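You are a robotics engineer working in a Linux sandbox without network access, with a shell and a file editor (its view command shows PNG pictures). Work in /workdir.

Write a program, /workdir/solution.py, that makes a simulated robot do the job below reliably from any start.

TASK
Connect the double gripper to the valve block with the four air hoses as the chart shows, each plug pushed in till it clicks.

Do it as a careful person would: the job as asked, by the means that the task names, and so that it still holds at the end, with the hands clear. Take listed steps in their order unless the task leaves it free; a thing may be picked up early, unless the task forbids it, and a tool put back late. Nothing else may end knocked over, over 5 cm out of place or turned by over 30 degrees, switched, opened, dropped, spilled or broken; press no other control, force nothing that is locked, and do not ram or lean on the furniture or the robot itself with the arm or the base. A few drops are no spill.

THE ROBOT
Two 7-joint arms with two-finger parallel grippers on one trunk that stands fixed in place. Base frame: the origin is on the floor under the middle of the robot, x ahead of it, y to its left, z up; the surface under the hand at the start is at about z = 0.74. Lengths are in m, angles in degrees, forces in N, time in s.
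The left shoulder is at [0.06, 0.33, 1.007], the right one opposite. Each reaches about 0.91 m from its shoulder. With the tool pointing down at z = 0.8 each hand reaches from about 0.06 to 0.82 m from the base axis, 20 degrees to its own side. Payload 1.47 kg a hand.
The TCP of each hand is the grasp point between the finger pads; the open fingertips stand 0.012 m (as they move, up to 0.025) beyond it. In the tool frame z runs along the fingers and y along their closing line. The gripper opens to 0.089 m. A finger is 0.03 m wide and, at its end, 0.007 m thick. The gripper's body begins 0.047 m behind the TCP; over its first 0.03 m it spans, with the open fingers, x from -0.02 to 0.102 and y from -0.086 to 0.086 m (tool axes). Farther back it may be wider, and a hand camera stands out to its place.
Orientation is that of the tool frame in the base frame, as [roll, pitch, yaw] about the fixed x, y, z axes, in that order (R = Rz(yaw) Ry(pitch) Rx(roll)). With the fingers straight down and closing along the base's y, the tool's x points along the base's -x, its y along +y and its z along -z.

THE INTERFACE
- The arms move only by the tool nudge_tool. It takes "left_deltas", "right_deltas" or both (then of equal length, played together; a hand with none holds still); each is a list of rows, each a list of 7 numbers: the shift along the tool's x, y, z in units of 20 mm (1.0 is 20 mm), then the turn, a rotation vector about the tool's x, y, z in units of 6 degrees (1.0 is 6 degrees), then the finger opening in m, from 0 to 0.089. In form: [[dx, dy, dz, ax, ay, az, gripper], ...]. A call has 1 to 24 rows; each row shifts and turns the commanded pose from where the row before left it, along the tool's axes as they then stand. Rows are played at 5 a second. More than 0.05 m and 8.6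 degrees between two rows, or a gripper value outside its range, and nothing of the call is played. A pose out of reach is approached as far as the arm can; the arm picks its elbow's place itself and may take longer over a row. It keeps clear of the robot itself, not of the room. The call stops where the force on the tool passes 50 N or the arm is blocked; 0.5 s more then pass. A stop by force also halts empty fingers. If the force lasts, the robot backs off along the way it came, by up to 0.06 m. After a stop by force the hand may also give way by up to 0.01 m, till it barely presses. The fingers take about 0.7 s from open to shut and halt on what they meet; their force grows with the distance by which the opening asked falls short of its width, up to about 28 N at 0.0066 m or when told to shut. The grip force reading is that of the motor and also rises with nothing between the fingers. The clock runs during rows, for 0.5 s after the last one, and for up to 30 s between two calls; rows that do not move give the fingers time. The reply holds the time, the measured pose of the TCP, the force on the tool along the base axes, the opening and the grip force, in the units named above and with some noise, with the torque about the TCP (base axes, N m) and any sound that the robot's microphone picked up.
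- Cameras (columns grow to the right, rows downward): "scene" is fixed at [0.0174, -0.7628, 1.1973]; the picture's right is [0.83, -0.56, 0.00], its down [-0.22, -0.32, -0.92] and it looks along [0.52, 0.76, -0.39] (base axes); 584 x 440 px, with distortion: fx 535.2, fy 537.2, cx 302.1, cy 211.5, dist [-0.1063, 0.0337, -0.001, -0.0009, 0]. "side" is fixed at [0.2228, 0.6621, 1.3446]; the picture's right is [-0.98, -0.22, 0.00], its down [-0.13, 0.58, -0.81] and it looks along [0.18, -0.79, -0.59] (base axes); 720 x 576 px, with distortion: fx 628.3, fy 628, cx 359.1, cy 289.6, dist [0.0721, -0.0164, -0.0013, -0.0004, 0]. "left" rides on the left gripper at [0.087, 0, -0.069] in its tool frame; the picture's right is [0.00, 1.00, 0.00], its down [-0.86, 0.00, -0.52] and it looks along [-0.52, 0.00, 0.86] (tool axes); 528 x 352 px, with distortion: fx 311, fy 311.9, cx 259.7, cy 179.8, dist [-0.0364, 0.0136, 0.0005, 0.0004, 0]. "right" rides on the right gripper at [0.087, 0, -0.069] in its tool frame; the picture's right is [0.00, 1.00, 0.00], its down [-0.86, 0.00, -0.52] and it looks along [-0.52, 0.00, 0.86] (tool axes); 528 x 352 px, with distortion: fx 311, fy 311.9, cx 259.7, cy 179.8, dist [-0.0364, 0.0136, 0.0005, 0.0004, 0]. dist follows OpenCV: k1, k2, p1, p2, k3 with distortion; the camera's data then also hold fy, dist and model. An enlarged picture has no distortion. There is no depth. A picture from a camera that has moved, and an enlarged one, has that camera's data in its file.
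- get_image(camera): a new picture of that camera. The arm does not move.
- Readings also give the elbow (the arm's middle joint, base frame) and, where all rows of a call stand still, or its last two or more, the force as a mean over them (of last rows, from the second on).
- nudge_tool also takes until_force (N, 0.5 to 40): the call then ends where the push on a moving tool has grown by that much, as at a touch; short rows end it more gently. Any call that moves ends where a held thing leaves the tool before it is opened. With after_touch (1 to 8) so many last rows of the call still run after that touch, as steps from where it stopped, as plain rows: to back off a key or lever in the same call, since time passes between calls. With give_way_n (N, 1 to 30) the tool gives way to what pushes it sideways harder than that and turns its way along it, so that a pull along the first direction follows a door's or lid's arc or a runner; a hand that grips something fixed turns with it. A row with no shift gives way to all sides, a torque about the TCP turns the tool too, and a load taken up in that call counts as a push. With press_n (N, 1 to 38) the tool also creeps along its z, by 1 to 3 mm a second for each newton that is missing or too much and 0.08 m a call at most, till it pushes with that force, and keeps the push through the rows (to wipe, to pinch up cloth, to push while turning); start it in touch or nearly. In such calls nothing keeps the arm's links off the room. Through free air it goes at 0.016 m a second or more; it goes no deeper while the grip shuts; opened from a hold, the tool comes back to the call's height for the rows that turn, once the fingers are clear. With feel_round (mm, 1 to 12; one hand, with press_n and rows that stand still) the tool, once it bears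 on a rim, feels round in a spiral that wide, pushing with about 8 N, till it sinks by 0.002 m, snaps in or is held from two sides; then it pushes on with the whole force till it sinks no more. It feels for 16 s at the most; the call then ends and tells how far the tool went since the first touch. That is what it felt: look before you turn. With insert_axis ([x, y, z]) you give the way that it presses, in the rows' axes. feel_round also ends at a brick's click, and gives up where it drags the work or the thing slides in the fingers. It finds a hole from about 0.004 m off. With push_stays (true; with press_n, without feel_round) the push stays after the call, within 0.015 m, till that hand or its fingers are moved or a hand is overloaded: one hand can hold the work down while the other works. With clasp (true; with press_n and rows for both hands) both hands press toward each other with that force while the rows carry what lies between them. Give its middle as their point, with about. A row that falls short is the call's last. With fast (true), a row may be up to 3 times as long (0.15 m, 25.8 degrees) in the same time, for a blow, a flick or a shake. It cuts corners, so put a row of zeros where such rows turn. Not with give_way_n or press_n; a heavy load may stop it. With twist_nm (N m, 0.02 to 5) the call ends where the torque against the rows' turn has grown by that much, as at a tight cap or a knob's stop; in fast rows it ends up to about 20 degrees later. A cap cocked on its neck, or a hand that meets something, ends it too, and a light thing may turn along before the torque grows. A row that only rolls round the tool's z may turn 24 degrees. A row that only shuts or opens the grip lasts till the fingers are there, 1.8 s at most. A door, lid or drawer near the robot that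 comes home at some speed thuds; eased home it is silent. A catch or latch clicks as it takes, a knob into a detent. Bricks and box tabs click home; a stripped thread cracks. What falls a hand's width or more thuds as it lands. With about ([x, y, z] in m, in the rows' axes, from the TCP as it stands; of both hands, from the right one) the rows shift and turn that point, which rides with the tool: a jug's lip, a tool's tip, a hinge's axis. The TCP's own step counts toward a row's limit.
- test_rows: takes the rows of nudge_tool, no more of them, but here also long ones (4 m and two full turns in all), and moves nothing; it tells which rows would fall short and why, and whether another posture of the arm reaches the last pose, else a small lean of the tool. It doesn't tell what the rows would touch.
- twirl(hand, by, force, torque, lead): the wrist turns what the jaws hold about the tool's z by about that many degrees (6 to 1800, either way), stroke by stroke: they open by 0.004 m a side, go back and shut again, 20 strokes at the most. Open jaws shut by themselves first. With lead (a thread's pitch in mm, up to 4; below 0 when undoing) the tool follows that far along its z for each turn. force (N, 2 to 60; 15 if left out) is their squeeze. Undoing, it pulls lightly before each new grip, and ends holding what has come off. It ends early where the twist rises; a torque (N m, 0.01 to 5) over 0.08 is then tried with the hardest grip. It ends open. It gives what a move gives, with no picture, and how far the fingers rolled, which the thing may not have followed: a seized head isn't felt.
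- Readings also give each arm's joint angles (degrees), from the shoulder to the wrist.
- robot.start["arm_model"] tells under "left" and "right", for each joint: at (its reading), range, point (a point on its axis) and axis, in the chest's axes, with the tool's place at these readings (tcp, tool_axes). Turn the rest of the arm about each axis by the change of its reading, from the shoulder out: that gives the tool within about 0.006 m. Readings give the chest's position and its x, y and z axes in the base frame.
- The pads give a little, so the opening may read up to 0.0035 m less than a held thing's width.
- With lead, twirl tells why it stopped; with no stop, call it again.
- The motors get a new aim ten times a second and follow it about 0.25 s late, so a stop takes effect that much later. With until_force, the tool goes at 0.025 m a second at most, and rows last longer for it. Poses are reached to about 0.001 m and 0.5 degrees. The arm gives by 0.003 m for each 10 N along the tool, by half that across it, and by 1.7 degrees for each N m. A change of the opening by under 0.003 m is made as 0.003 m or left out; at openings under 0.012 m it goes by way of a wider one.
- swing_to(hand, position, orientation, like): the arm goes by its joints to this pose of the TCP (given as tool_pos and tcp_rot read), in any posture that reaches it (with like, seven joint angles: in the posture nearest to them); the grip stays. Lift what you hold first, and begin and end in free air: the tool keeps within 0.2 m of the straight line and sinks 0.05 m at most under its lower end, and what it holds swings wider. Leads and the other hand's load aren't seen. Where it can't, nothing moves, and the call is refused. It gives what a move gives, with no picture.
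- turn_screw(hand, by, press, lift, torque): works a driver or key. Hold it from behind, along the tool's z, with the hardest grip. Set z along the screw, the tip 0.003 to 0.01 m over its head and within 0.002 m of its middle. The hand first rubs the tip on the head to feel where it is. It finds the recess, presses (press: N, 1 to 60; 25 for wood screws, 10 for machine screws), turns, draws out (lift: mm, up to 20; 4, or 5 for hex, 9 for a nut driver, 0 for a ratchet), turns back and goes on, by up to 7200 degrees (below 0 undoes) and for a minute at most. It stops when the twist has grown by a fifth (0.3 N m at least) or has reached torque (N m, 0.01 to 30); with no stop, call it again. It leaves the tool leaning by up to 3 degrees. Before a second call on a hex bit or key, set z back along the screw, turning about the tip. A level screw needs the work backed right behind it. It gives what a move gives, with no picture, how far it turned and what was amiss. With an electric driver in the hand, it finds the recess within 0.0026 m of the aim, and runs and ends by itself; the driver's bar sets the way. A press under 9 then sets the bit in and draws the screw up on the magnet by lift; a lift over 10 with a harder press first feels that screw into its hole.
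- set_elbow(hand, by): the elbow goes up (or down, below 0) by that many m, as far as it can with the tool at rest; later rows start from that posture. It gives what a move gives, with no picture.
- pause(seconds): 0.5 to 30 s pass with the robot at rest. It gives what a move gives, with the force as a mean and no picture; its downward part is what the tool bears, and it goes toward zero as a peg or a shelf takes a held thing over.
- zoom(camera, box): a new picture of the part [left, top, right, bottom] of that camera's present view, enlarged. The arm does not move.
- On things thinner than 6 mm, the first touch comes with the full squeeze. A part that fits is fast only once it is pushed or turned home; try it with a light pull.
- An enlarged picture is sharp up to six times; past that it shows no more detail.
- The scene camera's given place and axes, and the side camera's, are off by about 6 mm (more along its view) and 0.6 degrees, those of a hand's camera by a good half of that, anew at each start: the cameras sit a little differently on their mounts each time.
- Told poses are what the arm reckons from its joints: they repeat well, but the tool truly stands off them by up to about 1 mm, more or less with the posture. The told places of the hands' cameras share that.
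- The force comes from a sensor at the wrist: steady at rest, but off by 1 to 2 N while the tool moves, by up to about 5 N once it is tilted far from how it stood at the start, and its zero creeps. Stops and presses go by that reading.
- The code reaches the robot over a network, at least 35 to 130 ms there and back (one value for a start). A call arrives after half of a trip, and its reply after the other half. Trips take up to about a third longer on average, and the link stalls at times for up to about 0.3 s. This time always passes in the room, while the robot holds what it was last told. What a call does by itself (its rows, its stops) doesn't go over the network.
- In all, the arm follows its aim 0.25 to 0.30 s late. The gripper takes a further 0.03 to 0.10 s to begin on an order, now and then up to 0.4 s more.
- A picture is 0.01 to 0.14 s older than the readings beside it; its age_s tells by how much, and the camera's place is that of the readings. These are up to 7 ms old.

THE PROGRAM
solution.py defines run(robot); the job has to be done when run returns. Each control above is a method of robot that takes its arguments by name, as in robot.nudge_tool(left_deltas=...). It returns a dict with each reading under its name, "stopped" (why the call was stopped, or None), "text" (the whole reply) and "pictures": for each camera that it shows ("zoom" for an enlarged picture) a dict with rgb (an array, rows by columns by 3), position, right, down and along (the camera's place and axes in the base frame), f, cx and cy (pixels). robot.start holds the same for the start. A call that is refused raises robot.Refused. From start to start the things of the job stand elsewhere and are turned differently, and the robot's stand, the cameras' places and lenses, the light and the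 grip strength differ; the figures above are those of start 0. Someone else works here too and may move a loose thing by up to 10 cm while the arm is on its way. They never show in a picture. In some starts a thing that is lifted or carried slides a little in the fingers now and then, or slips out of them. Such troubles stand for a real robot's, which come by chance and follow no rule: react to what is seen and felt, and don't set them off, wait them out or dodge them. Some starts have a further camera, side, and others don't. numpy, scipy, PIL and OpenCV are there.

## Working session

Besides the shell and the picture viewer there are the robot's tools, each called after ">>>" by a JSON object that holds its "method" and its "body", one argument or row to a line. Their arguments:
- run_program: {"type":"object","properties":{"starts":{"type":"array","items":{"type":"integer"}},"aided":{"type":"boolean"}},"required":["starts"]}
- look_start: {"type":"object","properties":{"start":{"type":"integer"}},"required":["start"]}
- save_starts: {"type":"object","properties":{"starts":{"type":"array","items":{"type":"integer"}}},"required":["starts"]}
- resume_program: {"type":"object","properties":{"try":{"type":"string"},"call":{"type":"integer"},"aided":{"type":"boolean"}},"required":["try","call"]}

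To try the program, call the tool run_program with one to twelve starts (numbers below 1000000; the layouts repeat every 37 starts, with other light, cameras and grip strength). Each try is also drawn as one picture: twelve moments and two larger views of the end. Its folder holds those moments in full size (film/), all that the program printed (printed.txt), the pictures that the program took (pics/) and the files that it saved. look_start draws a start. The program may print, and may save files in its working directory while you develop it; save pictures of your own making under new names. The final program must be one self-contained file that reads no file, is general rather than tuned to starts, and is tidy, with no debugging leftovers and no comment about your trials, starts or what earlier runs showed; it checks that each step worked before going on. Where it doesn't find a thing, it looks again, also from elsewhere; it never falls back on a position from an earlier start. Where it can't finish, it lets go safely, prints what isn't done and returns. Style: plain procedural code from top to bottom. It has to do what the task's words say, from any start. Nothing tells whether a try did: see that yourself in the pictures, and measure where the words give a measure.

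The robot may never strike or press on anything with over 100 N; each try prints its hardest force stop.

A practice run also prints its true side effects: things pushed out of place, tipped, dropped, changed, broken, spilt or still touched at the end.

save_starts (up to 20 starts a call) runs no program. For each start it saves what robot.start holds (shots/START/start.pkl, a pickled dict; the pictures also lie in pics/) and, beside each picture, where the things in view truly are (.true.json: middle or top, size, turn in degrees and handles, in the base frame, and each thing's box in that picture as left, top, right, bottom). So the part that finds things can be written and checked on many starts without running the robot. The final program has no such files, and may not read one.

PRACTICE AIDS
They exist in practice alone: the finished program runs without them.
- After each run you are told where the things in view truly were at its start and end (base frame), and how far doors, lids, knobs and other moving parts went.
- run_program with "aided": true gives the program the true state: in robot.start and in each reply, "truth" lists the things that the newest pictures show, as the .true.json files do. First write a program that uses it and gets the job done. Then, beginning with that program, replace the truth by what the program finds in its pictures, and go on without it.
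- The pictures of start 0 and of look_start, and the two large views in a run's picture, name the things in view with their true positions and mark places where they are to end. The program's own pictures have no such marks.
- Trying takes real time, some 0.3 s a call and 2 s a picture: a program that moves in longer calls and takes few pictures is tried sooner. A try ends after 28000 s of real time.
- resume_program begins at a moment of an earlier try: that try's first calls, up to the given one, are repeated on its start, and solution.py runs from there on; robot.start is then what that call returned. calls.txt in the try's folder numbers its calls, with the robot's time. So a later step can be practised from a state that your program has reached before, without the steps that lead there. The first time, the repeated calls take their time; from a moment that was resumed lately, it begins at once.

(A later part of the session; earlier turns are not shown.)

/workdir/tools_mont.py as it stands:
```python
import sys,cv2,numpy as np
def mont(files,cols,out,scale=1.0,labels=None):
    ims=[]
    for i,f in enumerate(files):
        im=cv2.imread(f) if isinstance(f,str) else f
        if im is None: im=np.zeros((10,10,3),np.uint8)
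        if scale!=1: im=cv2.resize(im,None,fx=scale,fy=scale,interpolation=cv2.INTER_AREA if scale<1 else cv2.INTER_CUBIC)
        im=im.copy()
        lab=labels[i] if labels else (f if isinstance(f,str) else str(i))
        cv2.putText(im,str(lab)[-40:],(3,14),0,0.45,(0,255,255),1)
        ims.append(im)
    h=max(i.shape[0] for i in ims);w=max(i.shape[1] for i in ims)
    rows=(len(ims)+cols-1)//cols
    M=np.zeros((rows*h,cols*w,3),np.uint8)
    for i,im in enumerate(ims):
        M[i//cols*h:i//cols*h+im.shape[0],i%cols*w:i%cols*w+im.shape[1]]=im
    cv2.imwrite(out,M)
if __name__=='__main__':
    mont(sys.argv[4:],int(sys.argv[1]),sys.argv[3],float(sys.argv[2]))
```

View /workdir/tmp/a.png

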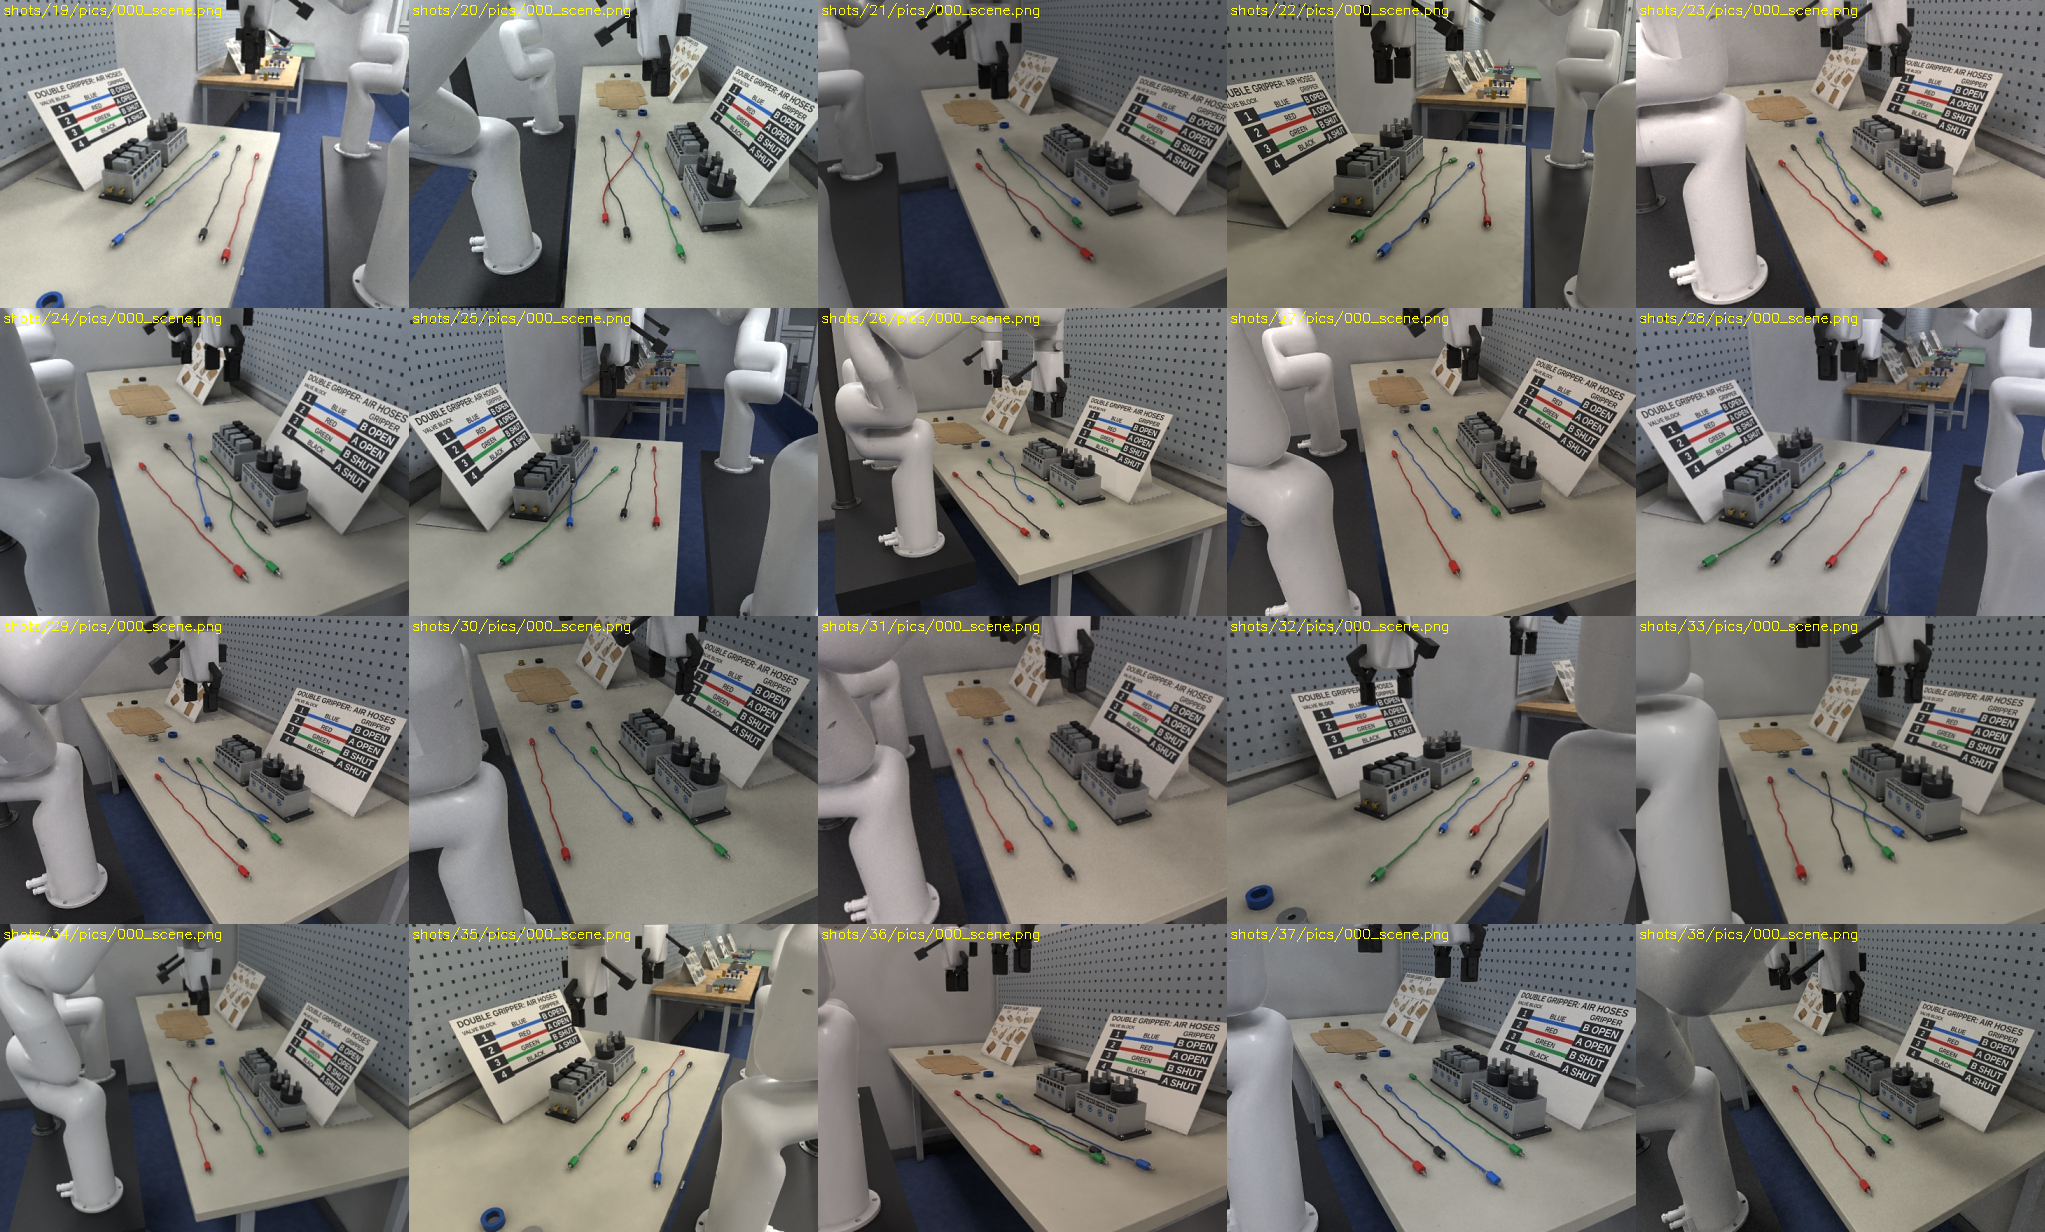

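```bash
cd /workdir; mkdir -p dev; cat > dev/base.py <<'E'
import numpy as np, cv2, pickle
from scipy.spatial.transform import Rotation as Rot
S={}
def take(r):
    S['r']=r
    return r
def pose(h):
    r=S['r']
    return np.array(r[h+'_tool_pos'],float),Rot.from_euler('xyz',r[h+'_tcp_rot'],degrees=True).as_matrix()
def down(yaw=0,tilt=0):
    return Rot.from_euler('z',yaw,degrees=True).as_matrix()@Rot.from_euler('y',-tilt,degrees=True).as_matrix()@np.diag([-1.,1,-1])
def rows_to(p0,R0,p1,R1,g,n):
    w=Rot.from_matrix(R0.T@R1).as_rotvec()
    rows=[];R=R0
    for i in range(n):
        d=R.T@(np.array(p1)-p0)/n
        rows.append([*(d/0.02),*(np.degrees(w)/n/6),g])
        R=R@Rot.from_rotvec(w/n).as_matrix()
    return [[float(x) for x in r] for r in rows]
def move(robot,step=0.04,turn=8,extra=0,kw={},**goals):
    n=1
    for h,(p,R,g) in goals.items():
        p0,R0=pose(h)
        n=max(n,int(np.ceil(np.linalg.norm(p-p0)/step)),int(np.ceil(np.degrees(Rot.from_matrix(R0.T@R).magnitude())/turn)))
    A={h+'_deltas':rows_to(*pose(h),p,R,g,n)+[[0,0,0,0,0,0,g]]*extra for h,(p,R,g) in goals.items()}
    N=n+extra
    for i in range(0,N,24):
        r=take(robot.nudge_tool(**{k:v[i:i+24] for k,v in A.items()},**kw))
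        if r['stopped']: print('STOP',r['stopped']);break
    return r
def show(h):
    r=S['r'];print(r['time'],h,r[h+'_tool_pos'],r[h+'_tcp_rot'],'F',r[h+'_wrist_force'],'T',r[h+'_ft_torque'],'o',r[h+'_opening'],r[h+'_grip_force'],r[h+'_joint angles'])
def snap(robot,name,cam,box=None):
    r=robot.get_image(camera=cam) if box is None else robot.zoom(camera=cam,box=box)
    pic=r['pictures'][cam if box is None else 'zoom']
    pickle.dump((pic,{k:v for k,v in S['r'].items() if k!='pictures'}),open(name+'.pkl','wb'))
    cv2.imwrite(name+'.png',pic['rgb'][...,::-1])
    return r
E
cat > dev/e1.py <<'E'
def run(robot):
    take(robot.start)
    print(robot.start.get('truth'))
    r=move(robot,left=(np.array([0.42,0.08,0.92]),down(0,15),0.089),right=(np.array([0.42,-0.17,0.92]),down(0,15),0.089))
    print(r['text']);print(list(r.keys()),list(r['pictures']))
    snap(robot,'a_l','left');r=snap(robot,'a_r','right');print(r['text'])
    r=snap(robot,'a_rz','right',[132,88,396,264]);print(r['text']);print({k:(v if k!='rgb' else v.shape) for k,v in r['pictures']['zoom'].items()})
    r=move(robot,left=(np.array([0.42,0.2,0.95]),down(0,15),0.089),right=(np.array([0.49,-0.16,0.81]),down(0,10),0.089));show('right')
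    snap(robot,'b_r','right');snap(robot,'b_rz','right',[132,88,396,264])
    r=move(robot,right=(np.array([0.49,-0.01,0.81]),down(0,10),0.089));show('right')
    snap(robot,'c_r','right');snap(robot,'c_rz','right',[132,88,396,264])
    r=move(robot,right=(np.array([0.42,-0.365,0.85]),down(90,0),0.04));show('right')
    r=move(robot,right=(np.array([0.413,-0.365,0.79]),down(-90,0),0.04));show('right')
    snap(robot,'d_r','right');snap(robot,'d_rz','right',[198,88,330,264])
    snap(robot,'d_s','scene');snap(robot,'d_sz','scene',[300,250,500,400])
E
cat dev/base.py dev/e1.py > solution.py
```

```text
(no output)
```

>>> {"method": "run_program", "body": {
  "starts": [0],
  "aided": true
}}

```text
start 0: the program ran to its end; ended at 15 s after 16 calls; force stops 0; side effects: none; picture: runs/003_start0/film.png
truly, at the start (base frame, m): blue air hose middle [0.406, -0.114, 0.743]; blue hose plug middle [0.399, 0.137, 0.748], turned -178.0 degrees; blue hose plug middle [0.413, -0.365, 0.748], turned -178.0 degrees; red air hose middle [0.294, -0.027, 0.743]; red hose plug middle [0.277, 0.223, 0.748], turned -176.0 degrees; red hose plug middle [0.312, -0.278, 0.748], turned -176.0 degrees; green air hose middle [0.504, -0.051, 0.743]; green hose plug middle [0.5, 0.2, 0.748], turned -179.0 degrees; green hose plug middle [0.509, -0.302, 0.748], turned -179.0 degrees; black air hose middle [0.366, 0.006, 0.743]; black hose plug middle [0.363, 0.257, 0.748], turned -179.0 degrees; black hose plug middle [0.369, -0.245, 0.748], turned -179.0 degrees
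truly, at the end (base frame, m): blue air hose middle [0.406, -0.114, 0.743]; blue hose plug middle [0.399, 0.137, 0.748], turned -178.0 degrees; blue hose plug middle [0.413, -0.365, 0.748], turned -178.0 degrees; red air hose middle [0.294, -0.027, 0.743]; red hose plug middle [0.277, 0.223, 0.748], turned -176.0 degrees; red hose plug middle [0.312, -0.278, 0.748], turned -176.0 degrees; green air hose middle [0.504, -0.051, 0.743]; green hose plug middle [0.5, 0.2, 0.748], turned -179.0 degrees; green hose plug middle [0.509, -0.302, 0.748], turned -179.0 degrees; black air hose middle [0.366, 0.006, 0.743]; black hose plug middle [0.363, 0.257, 0.748], turned -179.0 degrees; black hose plug middle [0.369, -0.245, 0.748], turned -179.0 degrees; blue spacer middle [0.51, 0.485, 0.749], turned -90.0 degrees; brown sample box lid flap middle [0.44, 0.575, 0.741], turned to 0.0 degrees (shut 90.0, open 0.0)
truly, parts that move: brown sample box lid flap turns from 90 (shut) to 0 (open) degrees: 0 at the start, 0 to 0 on the way, 0 at the end
 0.748], 'size': [0.016, 0.016, 0.046], 'yaw': -179.0, 'tilt': 90, 'foot_top_z': [0.737, 0.758]}, {'name': 'black hose plug', 'centre': [0.369, -0.245, 0.748], 'size': [0.016, 0.016, 0.046], 'yaw': -179.0, 'tilt': 90, 'foot_top_z': [0.737, 0.758]}]
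time: 1.6
left_tool_pos: [0.4196, 0.0793, 0.9203]
left_tcp_rot: [179.7, 14.9, 179.9]
left_wrist_force: [-0.5, 0.3, -0.5]
left_ft_torque: [-0.08, -0.09, -0.03]
left_opening: 0.0889
left_grip_force: 0.0
left_joint angles: [48.7, -10.0, -10.4, 139.3, -17.4, 40.2, -129.4]
left_elbow: [0.0669, 0.3358, 1.305]
right_tool_pos: [0.4199, -0.1701, 0.92]
right_tcp_rot: [-179.8, 14.8, 179.8]
right_wrist_force: [-0.2, 0.0, 0.3]
right_ft_torque: [0.01, -0.01, 0.0]
right_opening: 0.0889
right_grip_force: 0.1
right_joint angles: [75.1, -28.3, -46.8, 147.0, -39.6, 46.7, -124.0]
right_elbow: [0.0689, -0.4442, 1.2819]
left joints allow a turn about the tool's z of: [50.0, -310.0]
right joints allow a turn about the tool's z of: [360.0, -70.0]
chest position: [-0.0001, 0.0, 1.0068]
chest axes: [[1.0, 0.0, 0.0], [0.0, 1.0, 0.0], [0.0, 0.0, 1.0]]
['stopped', 'text', 'time', 'left_tool_pos', 'left_tcp_rot', 'left_wrist_force', 'left_ft_torque', 'left_opening', 'left_grip_force', 'left_joint angles', 'left_elbow', 'right_tool_pos', 'right_tcp_rot', 'right_wrist_force', 'right_ft_torque', 'right_opening', 'right_grip_force', 'right_joint angles', 'right_elbow', "left joints allow a turn about the tool's z of", "right joints allow a turn about the tool's z of", 'chest position', 'chest axes', 'truth', 'pictures'] []
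taken
1.98 times; it has an f, cx and cy of its own
{'position': array([ 0.3183, -0.1695,  0.9645]), 'right': array([ 0.0055,  1.    , -0.0012]), 'down': array([ 0.6949, -0.003 ,  0.7191]), 'along': array([ 0.7191, -0.0048, -0.6949]), 'f': 616.3, 'cx': 255.4, 'cy': 184.7, 'age_s': 0.019, 'rgb': (354, 528, 3)}
3.6 right [0.4904, -0.1597, 0.8105] [180.0, 10.2, -179.8] F [0.2, -0.1, 0.3] T [0.0, 0.04, 0.01] o 0.0889 0.0 [77.7, 15.6, -53.2, 137.9, 19.3, 24.6, -170.7]
5.3 right [0.4896, -0.0111, 0.8101] [179.9, 9.8, 180.0] F [0.0, 0.0, 0.0] T [0.0, -0.02, 0.01] o 0.0889 0.1 [79.1, 27.4, -41.9, 120.0, 21.4, 33.1, -155.7]
9.5 right [0.4423, -0.2489, 0.8362] [-178.1, 3.3, -119.2] F [0.0, -0.2, -0.1] T [0.03, -0.01, 0.0] o 0.0398 0.0 [-74.1, 94.1, 103.4, 139.5, -84.6, 98.7, -175.4]
14.8 right [0.414, -0.3643, 0.7914] [180.0, 0.2, 89.9] F [0.0, -0.1, 0.1] T [0.0, -0.01, -0.01] o 0.0398 0.2 [-95.7, 93.3, 96.4, 144.7, -86.8, 96.6, -40.9]
```

```bash
cd /workdir; ls runs/003_start0 runs/003_start0/*/; cat runs/003_start0/calls.txt | cut -c1-200; d=runs/003_start0; python3 tools_mont.py 3 1.2 tmp/a.png $d/a_l.png $d/a_r.png $d/a_rz.png $d/b_r.png $d/b_rz.png $d/c_r.png $d/c_rz.png $d/d_r.png $d/d_rz.png
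```

```text
runs/003_start0:
a_l.pkl
a_l.png
a_r.pkl
a_r.png
a_rz.pkl
a_rz.png
b_r.pkl
b_r.png
b_rz.pkl
b_rz.png
c_r.pkl
c_r.png
c_rz.pkl
c_rz.png
calls.txt
d_r.pkl
d_r.png
d_rz.pkl
d_rz.png
d_s.pkl
d_s.png
d_sz.pkl
d_sz.png
film
film.png
pics
printed.txt
solution.py

runs/003_start0/film/:
00_0s.png
01_0s.png
02_5s.png
03_5s.png
04_5s.png
05_15s.png
06_15s.png
07_15s.png
08_15s.png
09_15s.png
10_15s.png
11_15s.png

runs/003_start0/pics/:
000_left.json
000_left.png
000_right.json
000_right.png
000_scene.json
000_scene.png
000_side.json
000_side.png
002_left.json
002_left.png
003_right.json
003_right.png
004_zoom.json
004_zoom.png
006_right.json
006_right.png
007_zoom.json
007_zoom.png
010_right.json
010_right.png
011_zoom.json
011_zoom.png
015_right.json
015_right.png
016_zoom.json
016_zoom.png
017_scene.json
017_scene.png
018_zoom.json
018_zoom.png
1 1.6 s nudge_tool
2 1.7 s get_image
3 1.8 s get_image
4 1.9 s zoom
5 3.6 s nudge_tool
6 3.7 s get_image
7 3.8 s zoom
8 5.3 s nudge_tool
9 5.3 s get_image
10 5.5 s zoom
11 9.5 s nudge_tool
12 14.8 s nudge_tool
13 14.9 s get_image
14 15.0 s zoom
15 15.1 s get_image
16 15.2 s zoom
```

View /workdir/tmp/a.png

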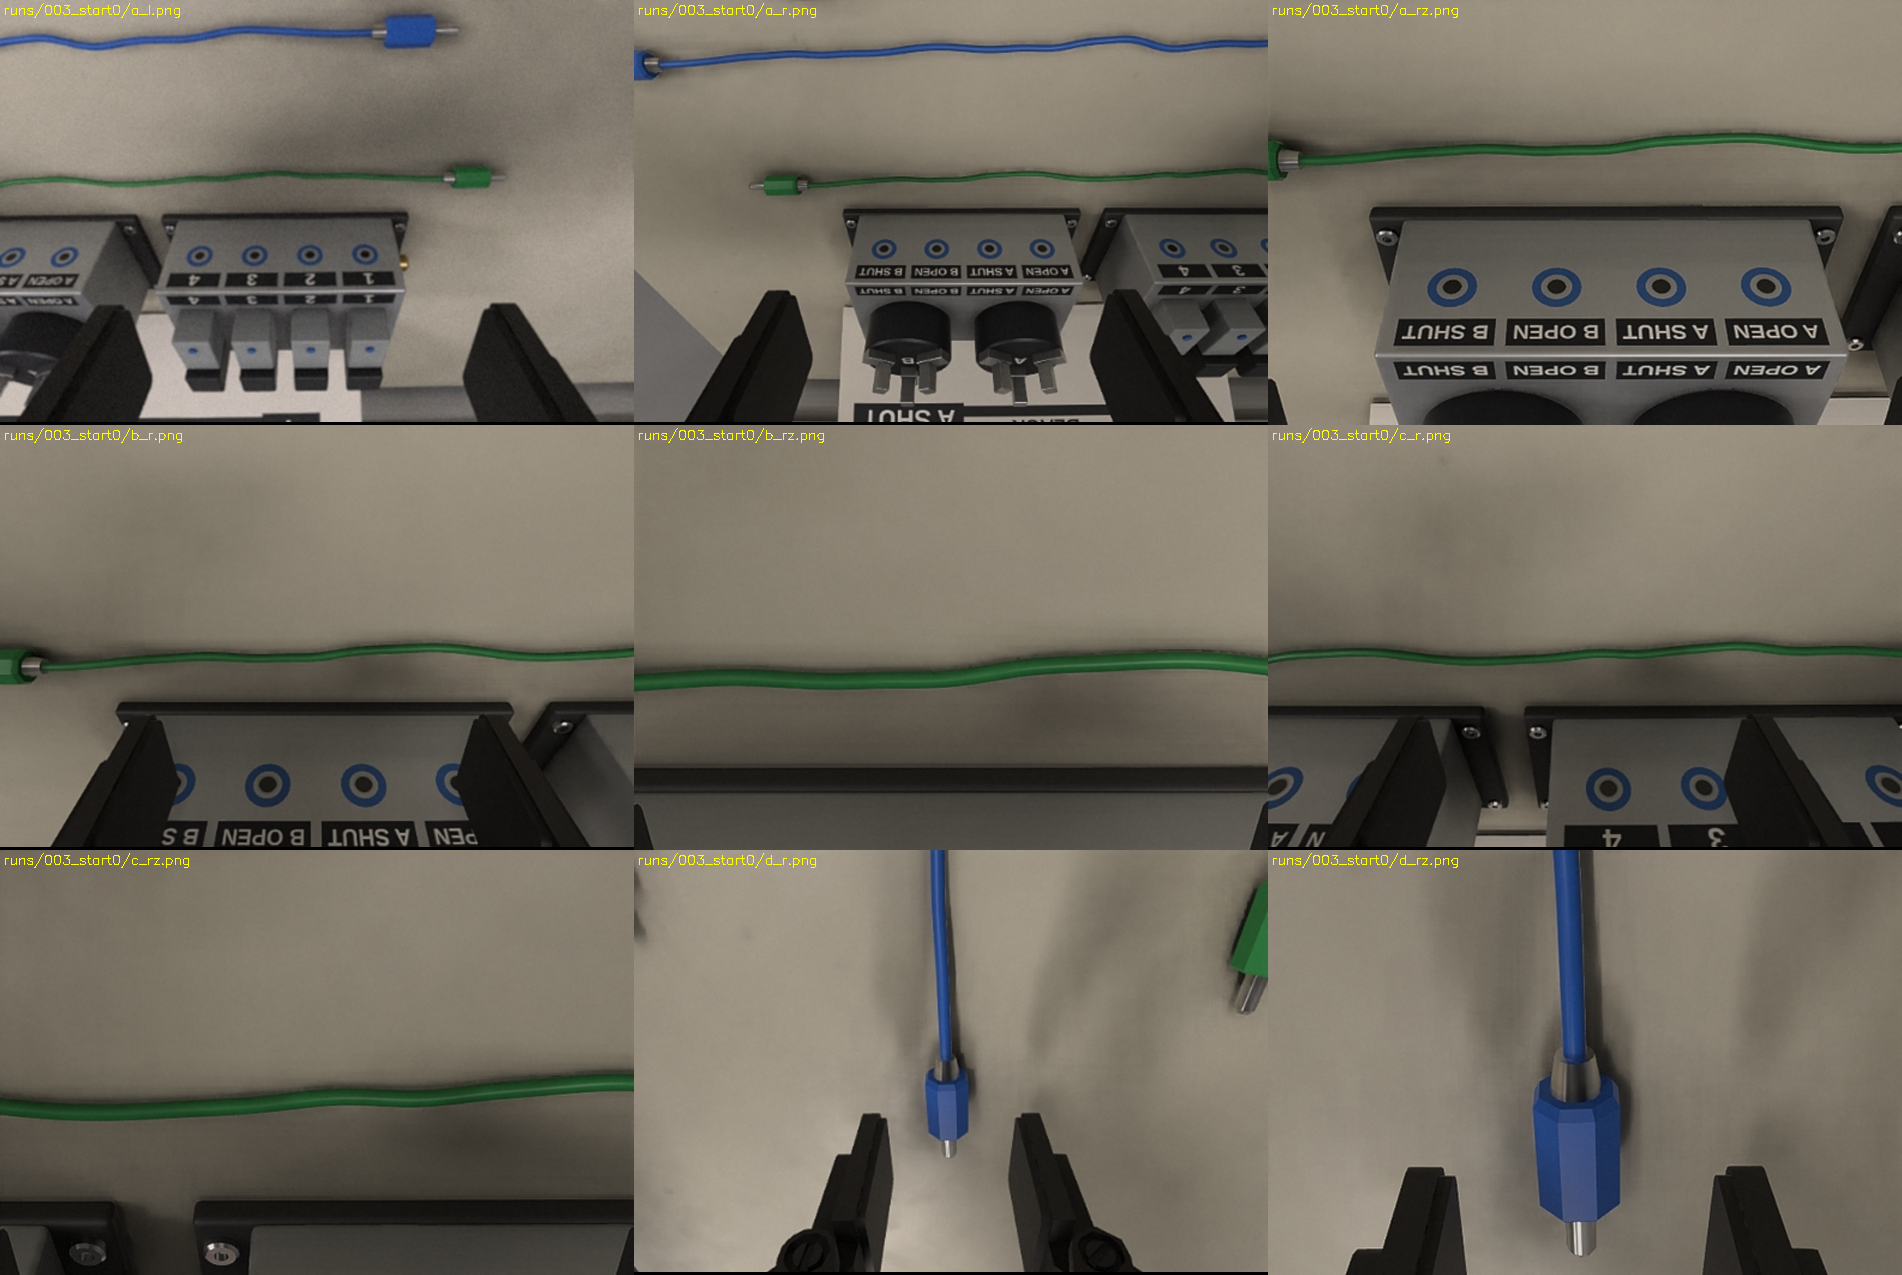

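View /workdir/runs/003_start0/film.png

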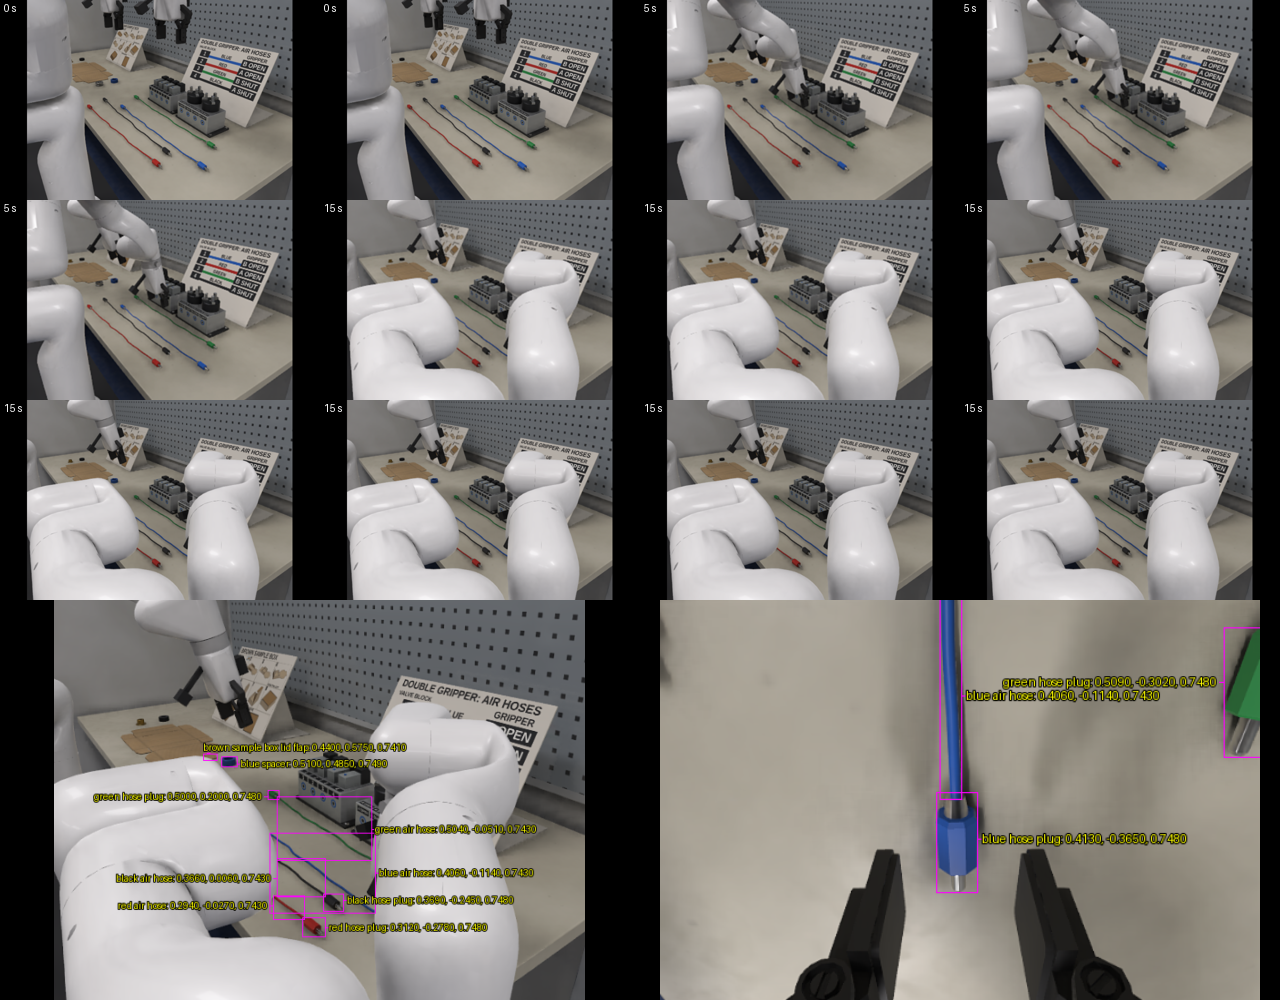

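```bash
cd /workdir; cat > dev/cam.py <<'E'
import numpy as np,cv2,pickle
def load(f):
    return pickle.load(open(f,'rb'))
def Kof(p): return np.array([[p['f'],0,p['cx']],[0,p.get('fy',p['f']),p['cy']],[0,0,1.]])
def Rof(p):
    M=np.array([p['right'],p['down'],p['along']],float);u,s,v=np.linalg.svd(M);return u@v
def rays(p,uv):
    n=cv2.undistortPoints(np.array(uv,float).reshape(-1,1,2),Kof(p),np.array(p.get('dist',np.zeros(5)),float)).reshape(-1,2)
    d=np.c_[n,np.ones(len(n))]@Rof(p);return d/np.linalg.norm(d,axis=1)[:,None]
def proj(p,X):
    c=(np.array(X,float).reshape(-1,3)-p['position'])@Rof(p).T
    return cv2.projectPoints(c,np.zeros(3),np.zeros(3),Kof(p),np.array(p.get('dist',np.zeros(5)),float))[0].reshape(-1,2)
def onz(p,uv,z):
    d=rays(p,uv);return p['position']+d*((z-p['position'][2])/d[:,2])[:,None]
def tri(obs):
    A=np.zeros((3,3));b=np.zeros(3)
    for p,uv in obs:
        d=rays(p,[uv])[0];M=np.eye(3)-np.outer(d,d);A+=M;b+=M@p['position']
    return np.linalg.solve(A,b)
E
python3 - <<'E'
import sys;sys.path.insert(0,'dev')
from cam import *
np.set_printoptions(precision=4,suppress=True)
d='runs/003_start0/'
def rings(p):
    im=p['rgb'].astype(float);m=((im[...,2]-im[...,0])>25).astype(np.uint8)
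    cs,h=cv2.findContours(m,cv2.RETR_CCOMP,cv2.CHAIN_APPROX_NONE)
    o=[]
    for c,hh in zip(cs,h[0]):
        if hh[2]>=0 and len(c)>20:
            e=cv2.fitEllipse(c);o.append((*e[0],*e[1]))
    return sorted(o)
P={n:load(d+n+'.pkl')[0] for n in ['a_l','a_r','a_rz','b_r','c_r','d_r','d_rz']}
R={n:rings(p) for n,p in P.items()}
for n in R:print(n,np.round(R[n],1).tolist())
for i in range(2):print(tri([(P['a_rz'],R['a_rz'][1+i][:2]),(P['b_r'],R['b_r'][i][:2])]), tri([(P['a_rz'],R['a_rz'][1+i][:2]),(P['a_r'],R['a_r'][1+i][:2]),(P['b_r'],R['b_r'][i][:2])]))
print(tri([(P['a_r'],R['a_r'][4][:2]),(P['c_r'],R['c_r'][-1][:2] if R['c_r'][-1][0]<300 else R['c_r'][1][:2])]))
for z in (0.775,0.78,0.785):
  print(onz(P['a_rz'],[r[:2] for r in R['a_rz']],z),onz(P['a_l'],[r[:2] for r in R['a_l']],z))
cv2.imwrite('tmp/a.png',cv2.resize(P['d_rz']['rgb'][...,::-1],None,fx=2.5,fy=2.5,interpolation=cv2.INTER_CUBIC))
print(P['d_rz']['rgb'].shape)
E
```

```text
a_l [[9.2, 214.2, 12.3, 23.3], [53.2, 213.9, 13.1, 23.5], [166.0, 213.1, 15.1, 21.1], [211.9, 212.7, 15.8, 20.5], [257.9, 212.2, 15.8, 20.4], [303.8, 211.7, 15.5, 20.6]]
a_r [[207.9, 207.3, 14.5, 18.8], [251.8, 207.2, 14.6, 19.1], [295.7, 207.1, 14.5, 19.3], [339.7, 207.0, 14.1, 19.7]]
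a_rz [[153.1, 239.3, 30.4, 40.4], [240.1, 239.1, 31.0, 39.9], [327.3, 238.8, 31.0, 40.3], [414.6, 238.6, 30.3, 41.5]]
b_r [[222.5, 300.0, 32.1, 35.4], [302.7, 299.9, 32.7, 36.7]]
c_r [[283.3, 303.2, 32.6, 35.1], [362.8, 302.6, 30.5, 39.0]]
d_r []
d_rz []
[ 0.5356 -0.1778  0.7887] [ 0.5356 -0.1779  0.7886]
[ 0.5356 -0.1386  0.7887] [ 0.5353 -0.1387  0.7888]Traceback (most recent call last):
  File "<stdin>", line 17, in <module>
IndexError: list index out of range
```

```bash
cd /workdir; python3 - <<'E'
import sys;sys.path.insert(0,'dev')
from cam import *
np.set_printoptions(precision=4,suppress=True)
d='runs/003_start0/'
P={n:load(d+n+'.pkl')[0] for n in ['a_l','a_r','a_rz','b_r','c_r','d_r','d_rz']}
print(onz(P['a_rz'],[[153.1, 239.3],[240.1, 239.1],[327.3, 238.8],[414.6, 238.6]],0.7887))
print(onz(P['a_l'],[[9.2, 214.2],[53.2,213.9],[166.0, 213.1],[211.9, 212.7],[257.9, 212.2],[303.8, 211.7]],0.7887))
print(onz(P['c_r'],[[283.3, 303.2],[362.8, 302.6]],0.7887))
def onx(p,uv,x):
    d=rays(p,uv);return p['position']+d*((x-p['position'][0])/d[:,0])[:,None]
print('face',onx(P['a_rz'],[[111,184],[451,183],[90,296],[481,296],[105,289],[190,289],[112,266],[190,266]],0.5356))
print('plate',onz(P['a_rz'],[[86,173],[478,172]],0.74))
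cv2.imwrite('tmp/a.png',cv2.resize(P['d_rz']['rgb'][100:,180:340,::-1],None,fx=4,fy=4,interpolation=cv2.INTER_CUBIC))
print({k:v for k,v in P['d_rz'].items() if k!='rgb'})
E
```

```text
[[ 0.5355 -0.2172  0.7887]
 [ 0.5356 -0.1778  0.7887]
 [ 0.5355 -0.1385  0.7887]
 [ 0.5355 -0.0991  0.7887]]
[[ 0.5461 -0.1565  0.7887]
 [ 0.5458 -0.1141  0.7887]
 [ 0.5449 -0.0075  0.7887]
 [ 0.5445  0.035   0.7887]
 [ 0.544   0.0773  0.7887]
 [ 0.5436  0.1195  0.7887]]
[[0.5354 0.002  0.7887]
 [0.5355 0.0408 0.7887]]
face [[ 0.5356 -0.242   0.7537]
 [ 0.5356 -0.075   0.7537]
 [ 0.5356 -0.24    0.819 ]
 [ 0.5356 -0.0769  0.8194]
 [ 0.5356 -0.2344  0.8155]
 [ 0.5356 -0.1985  0.8156]
 [ 0.5356 -0.2334  0.8035]
 [ 0.5356 -0.1994  0.8036]]
plate [[ 0.5416 -0.2581  0.74  ]
 [ 0.5417 -0.0568  0.74  ]]
{'position': array([ 0.4137, -0.2769,  0.8598]), 'right': array([ 1.    , -0.0035, -0.0004]), 'down': array([-0.0028, -0.8541,  0.5201]), 'along': array([-0.0022, -0.5201, -0.8541]), 'f': 624.7, 'cx': 255.2, 'cy': 184.7, 'age_s': 0.021}
```

View /workdir/tmp/a.png

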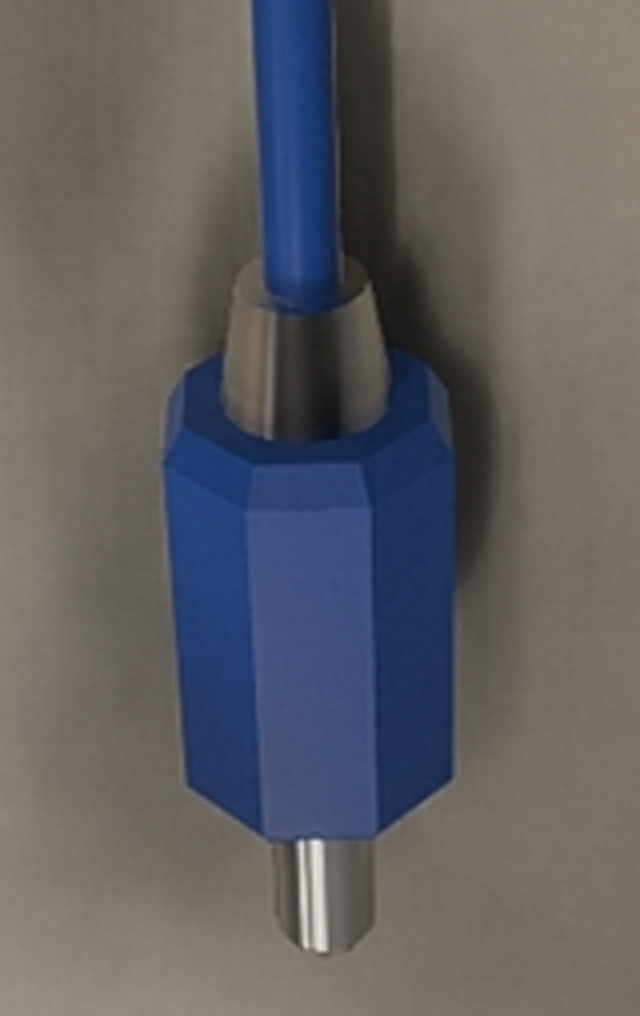

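```bash
cd /workdir; cat > dev/e2.py <<'E'
def run(robot):
    take(robot.start)
    V=[((0.40,0.14,0.98),0,20,(0.40,-0.16,0.98),0,20),
       ((0.47,0.10,0.86),0,15,(0.47,-0.17,0.86),0,15),
       ((0.47,0.02,0.88),30,5,(0.47,-0.26,0.88),15,5),
       ((0.47,0.18,0.88),-25,5,(0.47,-0.08,0.88),-30,5),
       ((0.46,0.10,0.87),0,40,(0.46,-0.17,0.87),0,40),
       ((0.50,0.10,0.83),0,0,(0.50,-0.17,0.83),0,0)]
    for i,(a,ya,ta,b,yb,tb) in enumerate(V):
        r=move(robot,extra=1,left=(np.array(a),down(ya,ta),0.089),right=(np.array(b),down(yb,tb),0.089));show('left');show('right')
        snap(robot,f'l{i}','left');snap(robot,f'r{i}','right')
    move(robot,left=(np.array([0.45,0.3,0.87]),down(90),0.03),right=(np.array([0.46,-0.42,0.87]),down(-90),0.03));show('left');show('right')
    for g in (0.03,0.015):
      move(robot,left=(np.array([0.45,0.3,0.775]),down(90),g),right=(np.array([0.46,-0.42,0.775]),down(-90),g),extra=2);show('left');show('right')
      for h in ('left','right'):
        p,R=pose(h)
        r=move(robot,step=0.002,kw=dict(until_force=3),**{h:(p-[0,0,0.025],R,g)});show(h);print(r['text'][:300])
        take(robot.pause(seconds=0.5));show(h)
    move(robot,left=(np.array([0.45,0.3,0.8]),down(90),0.015),right=(np.array([0.46,-0.42,0.8]),down(-90),0.015),extra=2);show('left');show('right')
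    snap(robot,'fl','left');snap(robot,'fr','right')
E
cat dev/base.py dev/e2.py > solution.py
python3 - <<'E'
import pickle,numpy as np
A=[]
for s in range(40):
    st=pickle.load(open(f'/workdir/shots/{s}/start.pkl','rb'))
    A.append(st['left_tool_pos']+st['right_tool_pos']+st['left_joint angles']+st['right_joint angles'])
    if s<12: print(s,[(c,p['rgb'].shape[:2],p['f'],p['dist'][:2].tolist()) for c,p in st['pictures'].items() if c in('left','right')],st['left_tcp_rot'],st['right_tcp_rot'])
A=np.array(A);print(A.min(0).tolist(),A.max(0).tolist())
E
```

```text
0 [('right', (352, 528), 311.0, [-0.0364, 0.0136]), ('left', (352, 528), 311.0, [-0.0364, 0.0136])] [-180.0, 0.0, -179.9] [179.9, 0.1, 179.9]
1 [('right', (352, 528), 311.0, [-0.0364, 0.0136]), ('left', (352, 528), 311.0, [-0.0364, 0.0136])] [180.0, 0.0, -180.0] [-179.9, 0.0, -179.9]
2 [('right', (352, 528), 311.0, [-0.0364, 0.0136]), ('left', (352, 528), 311.0, [-0.0364, 0.0136])] [-180.0, 0.0, -179.9] [180.0, -0.1, -179.9]
3 [('right', (352, 528), 311.0, [-0.0364, 0.0136]), ('left', (352, 528), 311.0, [-0.0364, 0.0136])] [180.0, 0.1, -180.0] [180.0, 0.0, -179.9]
4 [('right', (352, 528), 311.0, [-0.0364, 0.0136]), ('left', (352, 528), 311.0, [-0.0364, 0.0136])] [180.0, 0.0, -180.0] [180.0, 0.0, 180.0]
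5 [('right', (352, 528), 311.0, [-0.0364, 0.0136]), ('left', (352, 528), 311.0, [-0.0364, 0.0136])] [180.0, 0.0, -180.0] [-180.0, 0.0, -179.9]
6 [('right', (352, 528), 311.0, [-0.0364, 0.0136]), ('left', (352, 528), 311.0, [-0.0364, 0.0136])] [-180.0, 0.0, 180.0] [-179.9, 0.0, -179.9]
7 [('right', (352, 528), 311.0, [-0.0364, 0.0136]), ('left', (352, 528), 311.0, [-0.0364, 0.0136])] [-180.0, 0.0, -179.9] [-180.0, -0.1, 179.9]
8 [('right', (352, 528), 311.0, [-0.0364, 0.0136]), ('left', (352, 528), 311.0, [-0.0364, 0.0136])] [-180.0, 0.0, -180.0] [179.9, 0.1, -180.0]
9 [('right', (352, 528), 311.0, [-0.0364, 0.0136]), ('left', (352, 528), 311.0, [-0.0364, 0.0136])] [-180.0, 0.0, -179.9] [-180.0, 0.1, -179.9]
10 [('right', (352, 528), 311.0, [-0.0364, 0.0136]), ('left', (352, 528), 311.0, [-0.0364, 0.0136])] [-180.0, 0.0, 180.0] [-180.0, 0.1, -179.9]
11 [('right', (352, 528), 311.0, [-0.0364, 0.0136]), ('left', (352, 528), 311.0, [-0.0364, 0.0136])] [180.0, 0.0, -179.8] [-180.0, 0.0, -179.9]
[0.3355, 0.0274, 1.0332, 0.3465, -0.4328, 1.0257, 6.1, -46.8, -49.6, 81.2, -27.8, 73.3, -158.3, -95.0, -48.1, -58.3, 90.9, -39.2, 74.4, -153.7] [0.5037, 0.3039, 1.1344, 0.537, -0.0726, 1.1289, 85.1, 7.2, 23.9, 127.2, 0.9, 101.7, -136.2, 90.8, 12.6, 69.6, 127.4, 30.0, 96.4, 153.1]
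```

>>> {"method": "run_program", "body": {
  "starts": [0]
}}

```text
start 0: the program ran to its end; ended at 34 s after 32 calls; force stops 0; side effects: none; picture: runs/004_start0/film.png
truly, at the start (base frame, m): blue air hose middle [0.406, -0.114, 0.743]; blue hose plug middle [0.399, 0.137, 0.748], turned -178.0 degrees; blue hose plug middle [0.413, -0.365, 0.748], turned -178.0 degrees; red air hose middle [0.294, -0.027, 0.743]; red hose plug middle [0.277, 0.223, 0.748], turned -176.0 degrees; red hose plug middle [0.312, -0.278, 0.748], turned -176.0 degrees; green air hose middle [0.504, -0.051, 0.743]; green hose plug middle [0.5, 0.2, 0.748], turned -179.0 degrees; green hose plug middle [0.509, -0.302, 0.748], turned -179.0 degrees; black air hose middle [0.366, 0.006, 0.743]; black hose plug middle [0.363, 0.257, 0.748], turned -179.0 degrees; black hose plug middle [0.369, -0.245, 0.748], turned -179.0 degrees
truly, at the end (base frame, m): blue air hose middle [0.406, -0.114, 0.743]; blue hose plug middle [0.399, 0.137, 0.748], turned -178.0 degrees; blue hose plug middle [0.413, -0.365, 0.748], turned -178.0 degrees; red air hose middle [0.294, -0.027, 0.743]; red hose plug middle [0.277, 0.223, 0.748], turned -176.0 degrees; red hose plug middle [0.312, -0.278, 0.748], turned -176.0 degrees; green air hose middle [0.504, -0.051, 0.743]; green hose plug middle [0.5, 0.2, 0.748], turned -179.0 degrees; green hose plug middle [0.509, -0.302, 0.748], turned -179.0 degrees; black air hose middle [0.366, 0.006, 0.743]; black hose plug middle [0.363, 0.257, 0.748], turned -179.0 degrees; black hose plug middle [0.369, -0.245, 0.748], turned -179.0 degrees; steel pulley middle [0.42, 0.485, 0.749], turned -90.0 degrees; blue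 spacer middle [0.51, 0.485, 0.749], turned -90.0 degrees; brown sample box lid flap middle [0.44, 0.575, 0.741], turned to 0.0 degrees (shut 90.0, open 0.0); brown sample box lid middle [0.44, 0.666, 0.741], turned to 0.0 degrees (shut 90.0, open 0.0)
truly, parts that move: brown sample box lid flap turns from 90 (shut) to 0 (open) degrees: 0 at the start, 0 to 0 on the way, 0 at the end; brown sample box lid turns from 90 (shut) to 0 (open) degrees: 0 at the start, 0 to 0 on the way, 0 at the end
2, 0.01]
left_opening: 0.0296
left_grip_force: 0.0
left_joint angles: [-66.9, 26.8, 67.0, 142.2, -45.3, 35.8, -52.7]
left_elbow: [0.164, 0.4488, 1.2591]
rig
25.2 right [0.4605, -0.4202, 0.765] [179.9, 0.3, 90.0] F [0.3, -0.1, 0.5] T [0.02, 0.03, 0.0] o 0.0296 0.1 [123.9, -16.1, -138.9, 140.8, -22.9, 28.7, -85.8]
26.4 left [0.4497, 0.2996, 0.7748] [179.7, 0.0, -89.8] F [0.2, 0.1, -0.2] T [-0.01, 0.03, 0.0] o 0.0148 0.1 [-69.7, 25.6, 70.4, 142.5, -42.9, 36.7, -54.3]
26.4 right [0.4603, -0.4205, 0.7752] [179.9, 0.3, 90.0] F [0.3, 0.0, 0.2] T [0.01, 0.04, -0.02] o 0.0148 0.0 [122.0, -14.2, -136.6, 141.0, -20.3, 30.0, -87.7]
STOP stopped in row 7 (left hand): the force on the tool changed by as much as was asked; the commanded pose now lies on the row's line, as far along as the tool got
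28.5 left [0.45, 0.2997, 0.7652] [179.7, 0.0, -89.8] F [-0.3, 0.2, 0.6] T [0.01, -0.02, 0.01] o 0.0148 0.0 [-66.8, 26.6, 66.9, 142.3, -45.0, 35.7, -52.9]
time: 28.5
left_tool_pos: [0.45, 0.2997, 0.7652]
left_tcp_rot: [179.7, 0.0, -89.8]
left_wrist_force: [-0.3, 0.2, 0.6]
left_ft_torque: [0.01, -0.02, 0.01]
left_opening: 0.0148
left_grip_force: 0.0
left_joint angles: [-66.8, 26.6, 66.9, 142.3, -45.0, 35.7, -52.9]
left_elbow: [0.163, 0.449, 1.2601]
rig
29.5 left [0.45, 0.2997, 0.7652] [179.7, 0.0, -89.8] F [-0.2, 0.4, 0.2] T [-0.04, -0.02, 0.01] o 0.0148 0.0 [-66.8, 26.6, 66.9, 142.3, -45.0, 35.7, -52.9]
STOP stopped in row 7 (right hand): the force on the tool changed by as much as was asked; the commanded pose now lies on the row's line, as far along as the tool got
31.6 right [0.4601, -0.4204, 0.7653] [179.9, 0.3, 90.0] F [0.0, -0.2, 0.4] T [0.03, -0.03, -0.01] o 0.0148 0.0 [123.0, -16.3, -138.1, 140.8, -23.4, 28.8, -85.5]
time: 31.6
left_tool_pos: [0.4501, 0.2997, 0.7652]
left_tcp_rot: [179.7, 0.0, -89.8]
left_wrist_force: [-0.1, 0.1, 0.5]
left_ft_torque: [0.0, -0.02, 0.01]
left_opening: 0.0148
left_grip_force: 0.1
left_joint angles: [-66.8, 26.6, 66.9, 142.3, -45.0, 35.7, -52.9]
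left_elbow: [0.1631, 0.4479, 1.2601]

32.6 right [0.4599, -0.4202, 0.7653] [179.9, 0.3, 90.0] F [0.0, 0.0, 0.2] T [0.01, -0.01, -0.01] o 0.0148 0.1 [123.0, -16.2, -138.0, 140.8, -23.3, 28.8, -85.5]
33.9 left [0.45, 0.3001, 0.8004] [180.0, 0.1, -89.9] F [0.0, 0.1, -0.1] T [-0.01, -0.01, 0.0] o 0.0148 0.1 [-78.1, 22.6, 80.2, 142.9, -37.0, 39.1, -58.3]
33.9 right [0.4606, -0.42, 0.8] [179.9, 0.3, 90.0] F [0.0, -0.1, 0.2] T [0.03, 0.0, -0.01] o 0.0148 0.0 [116.9, -9.6, -130.5, 140.9, -13.7, 33.5, -92.5]
```

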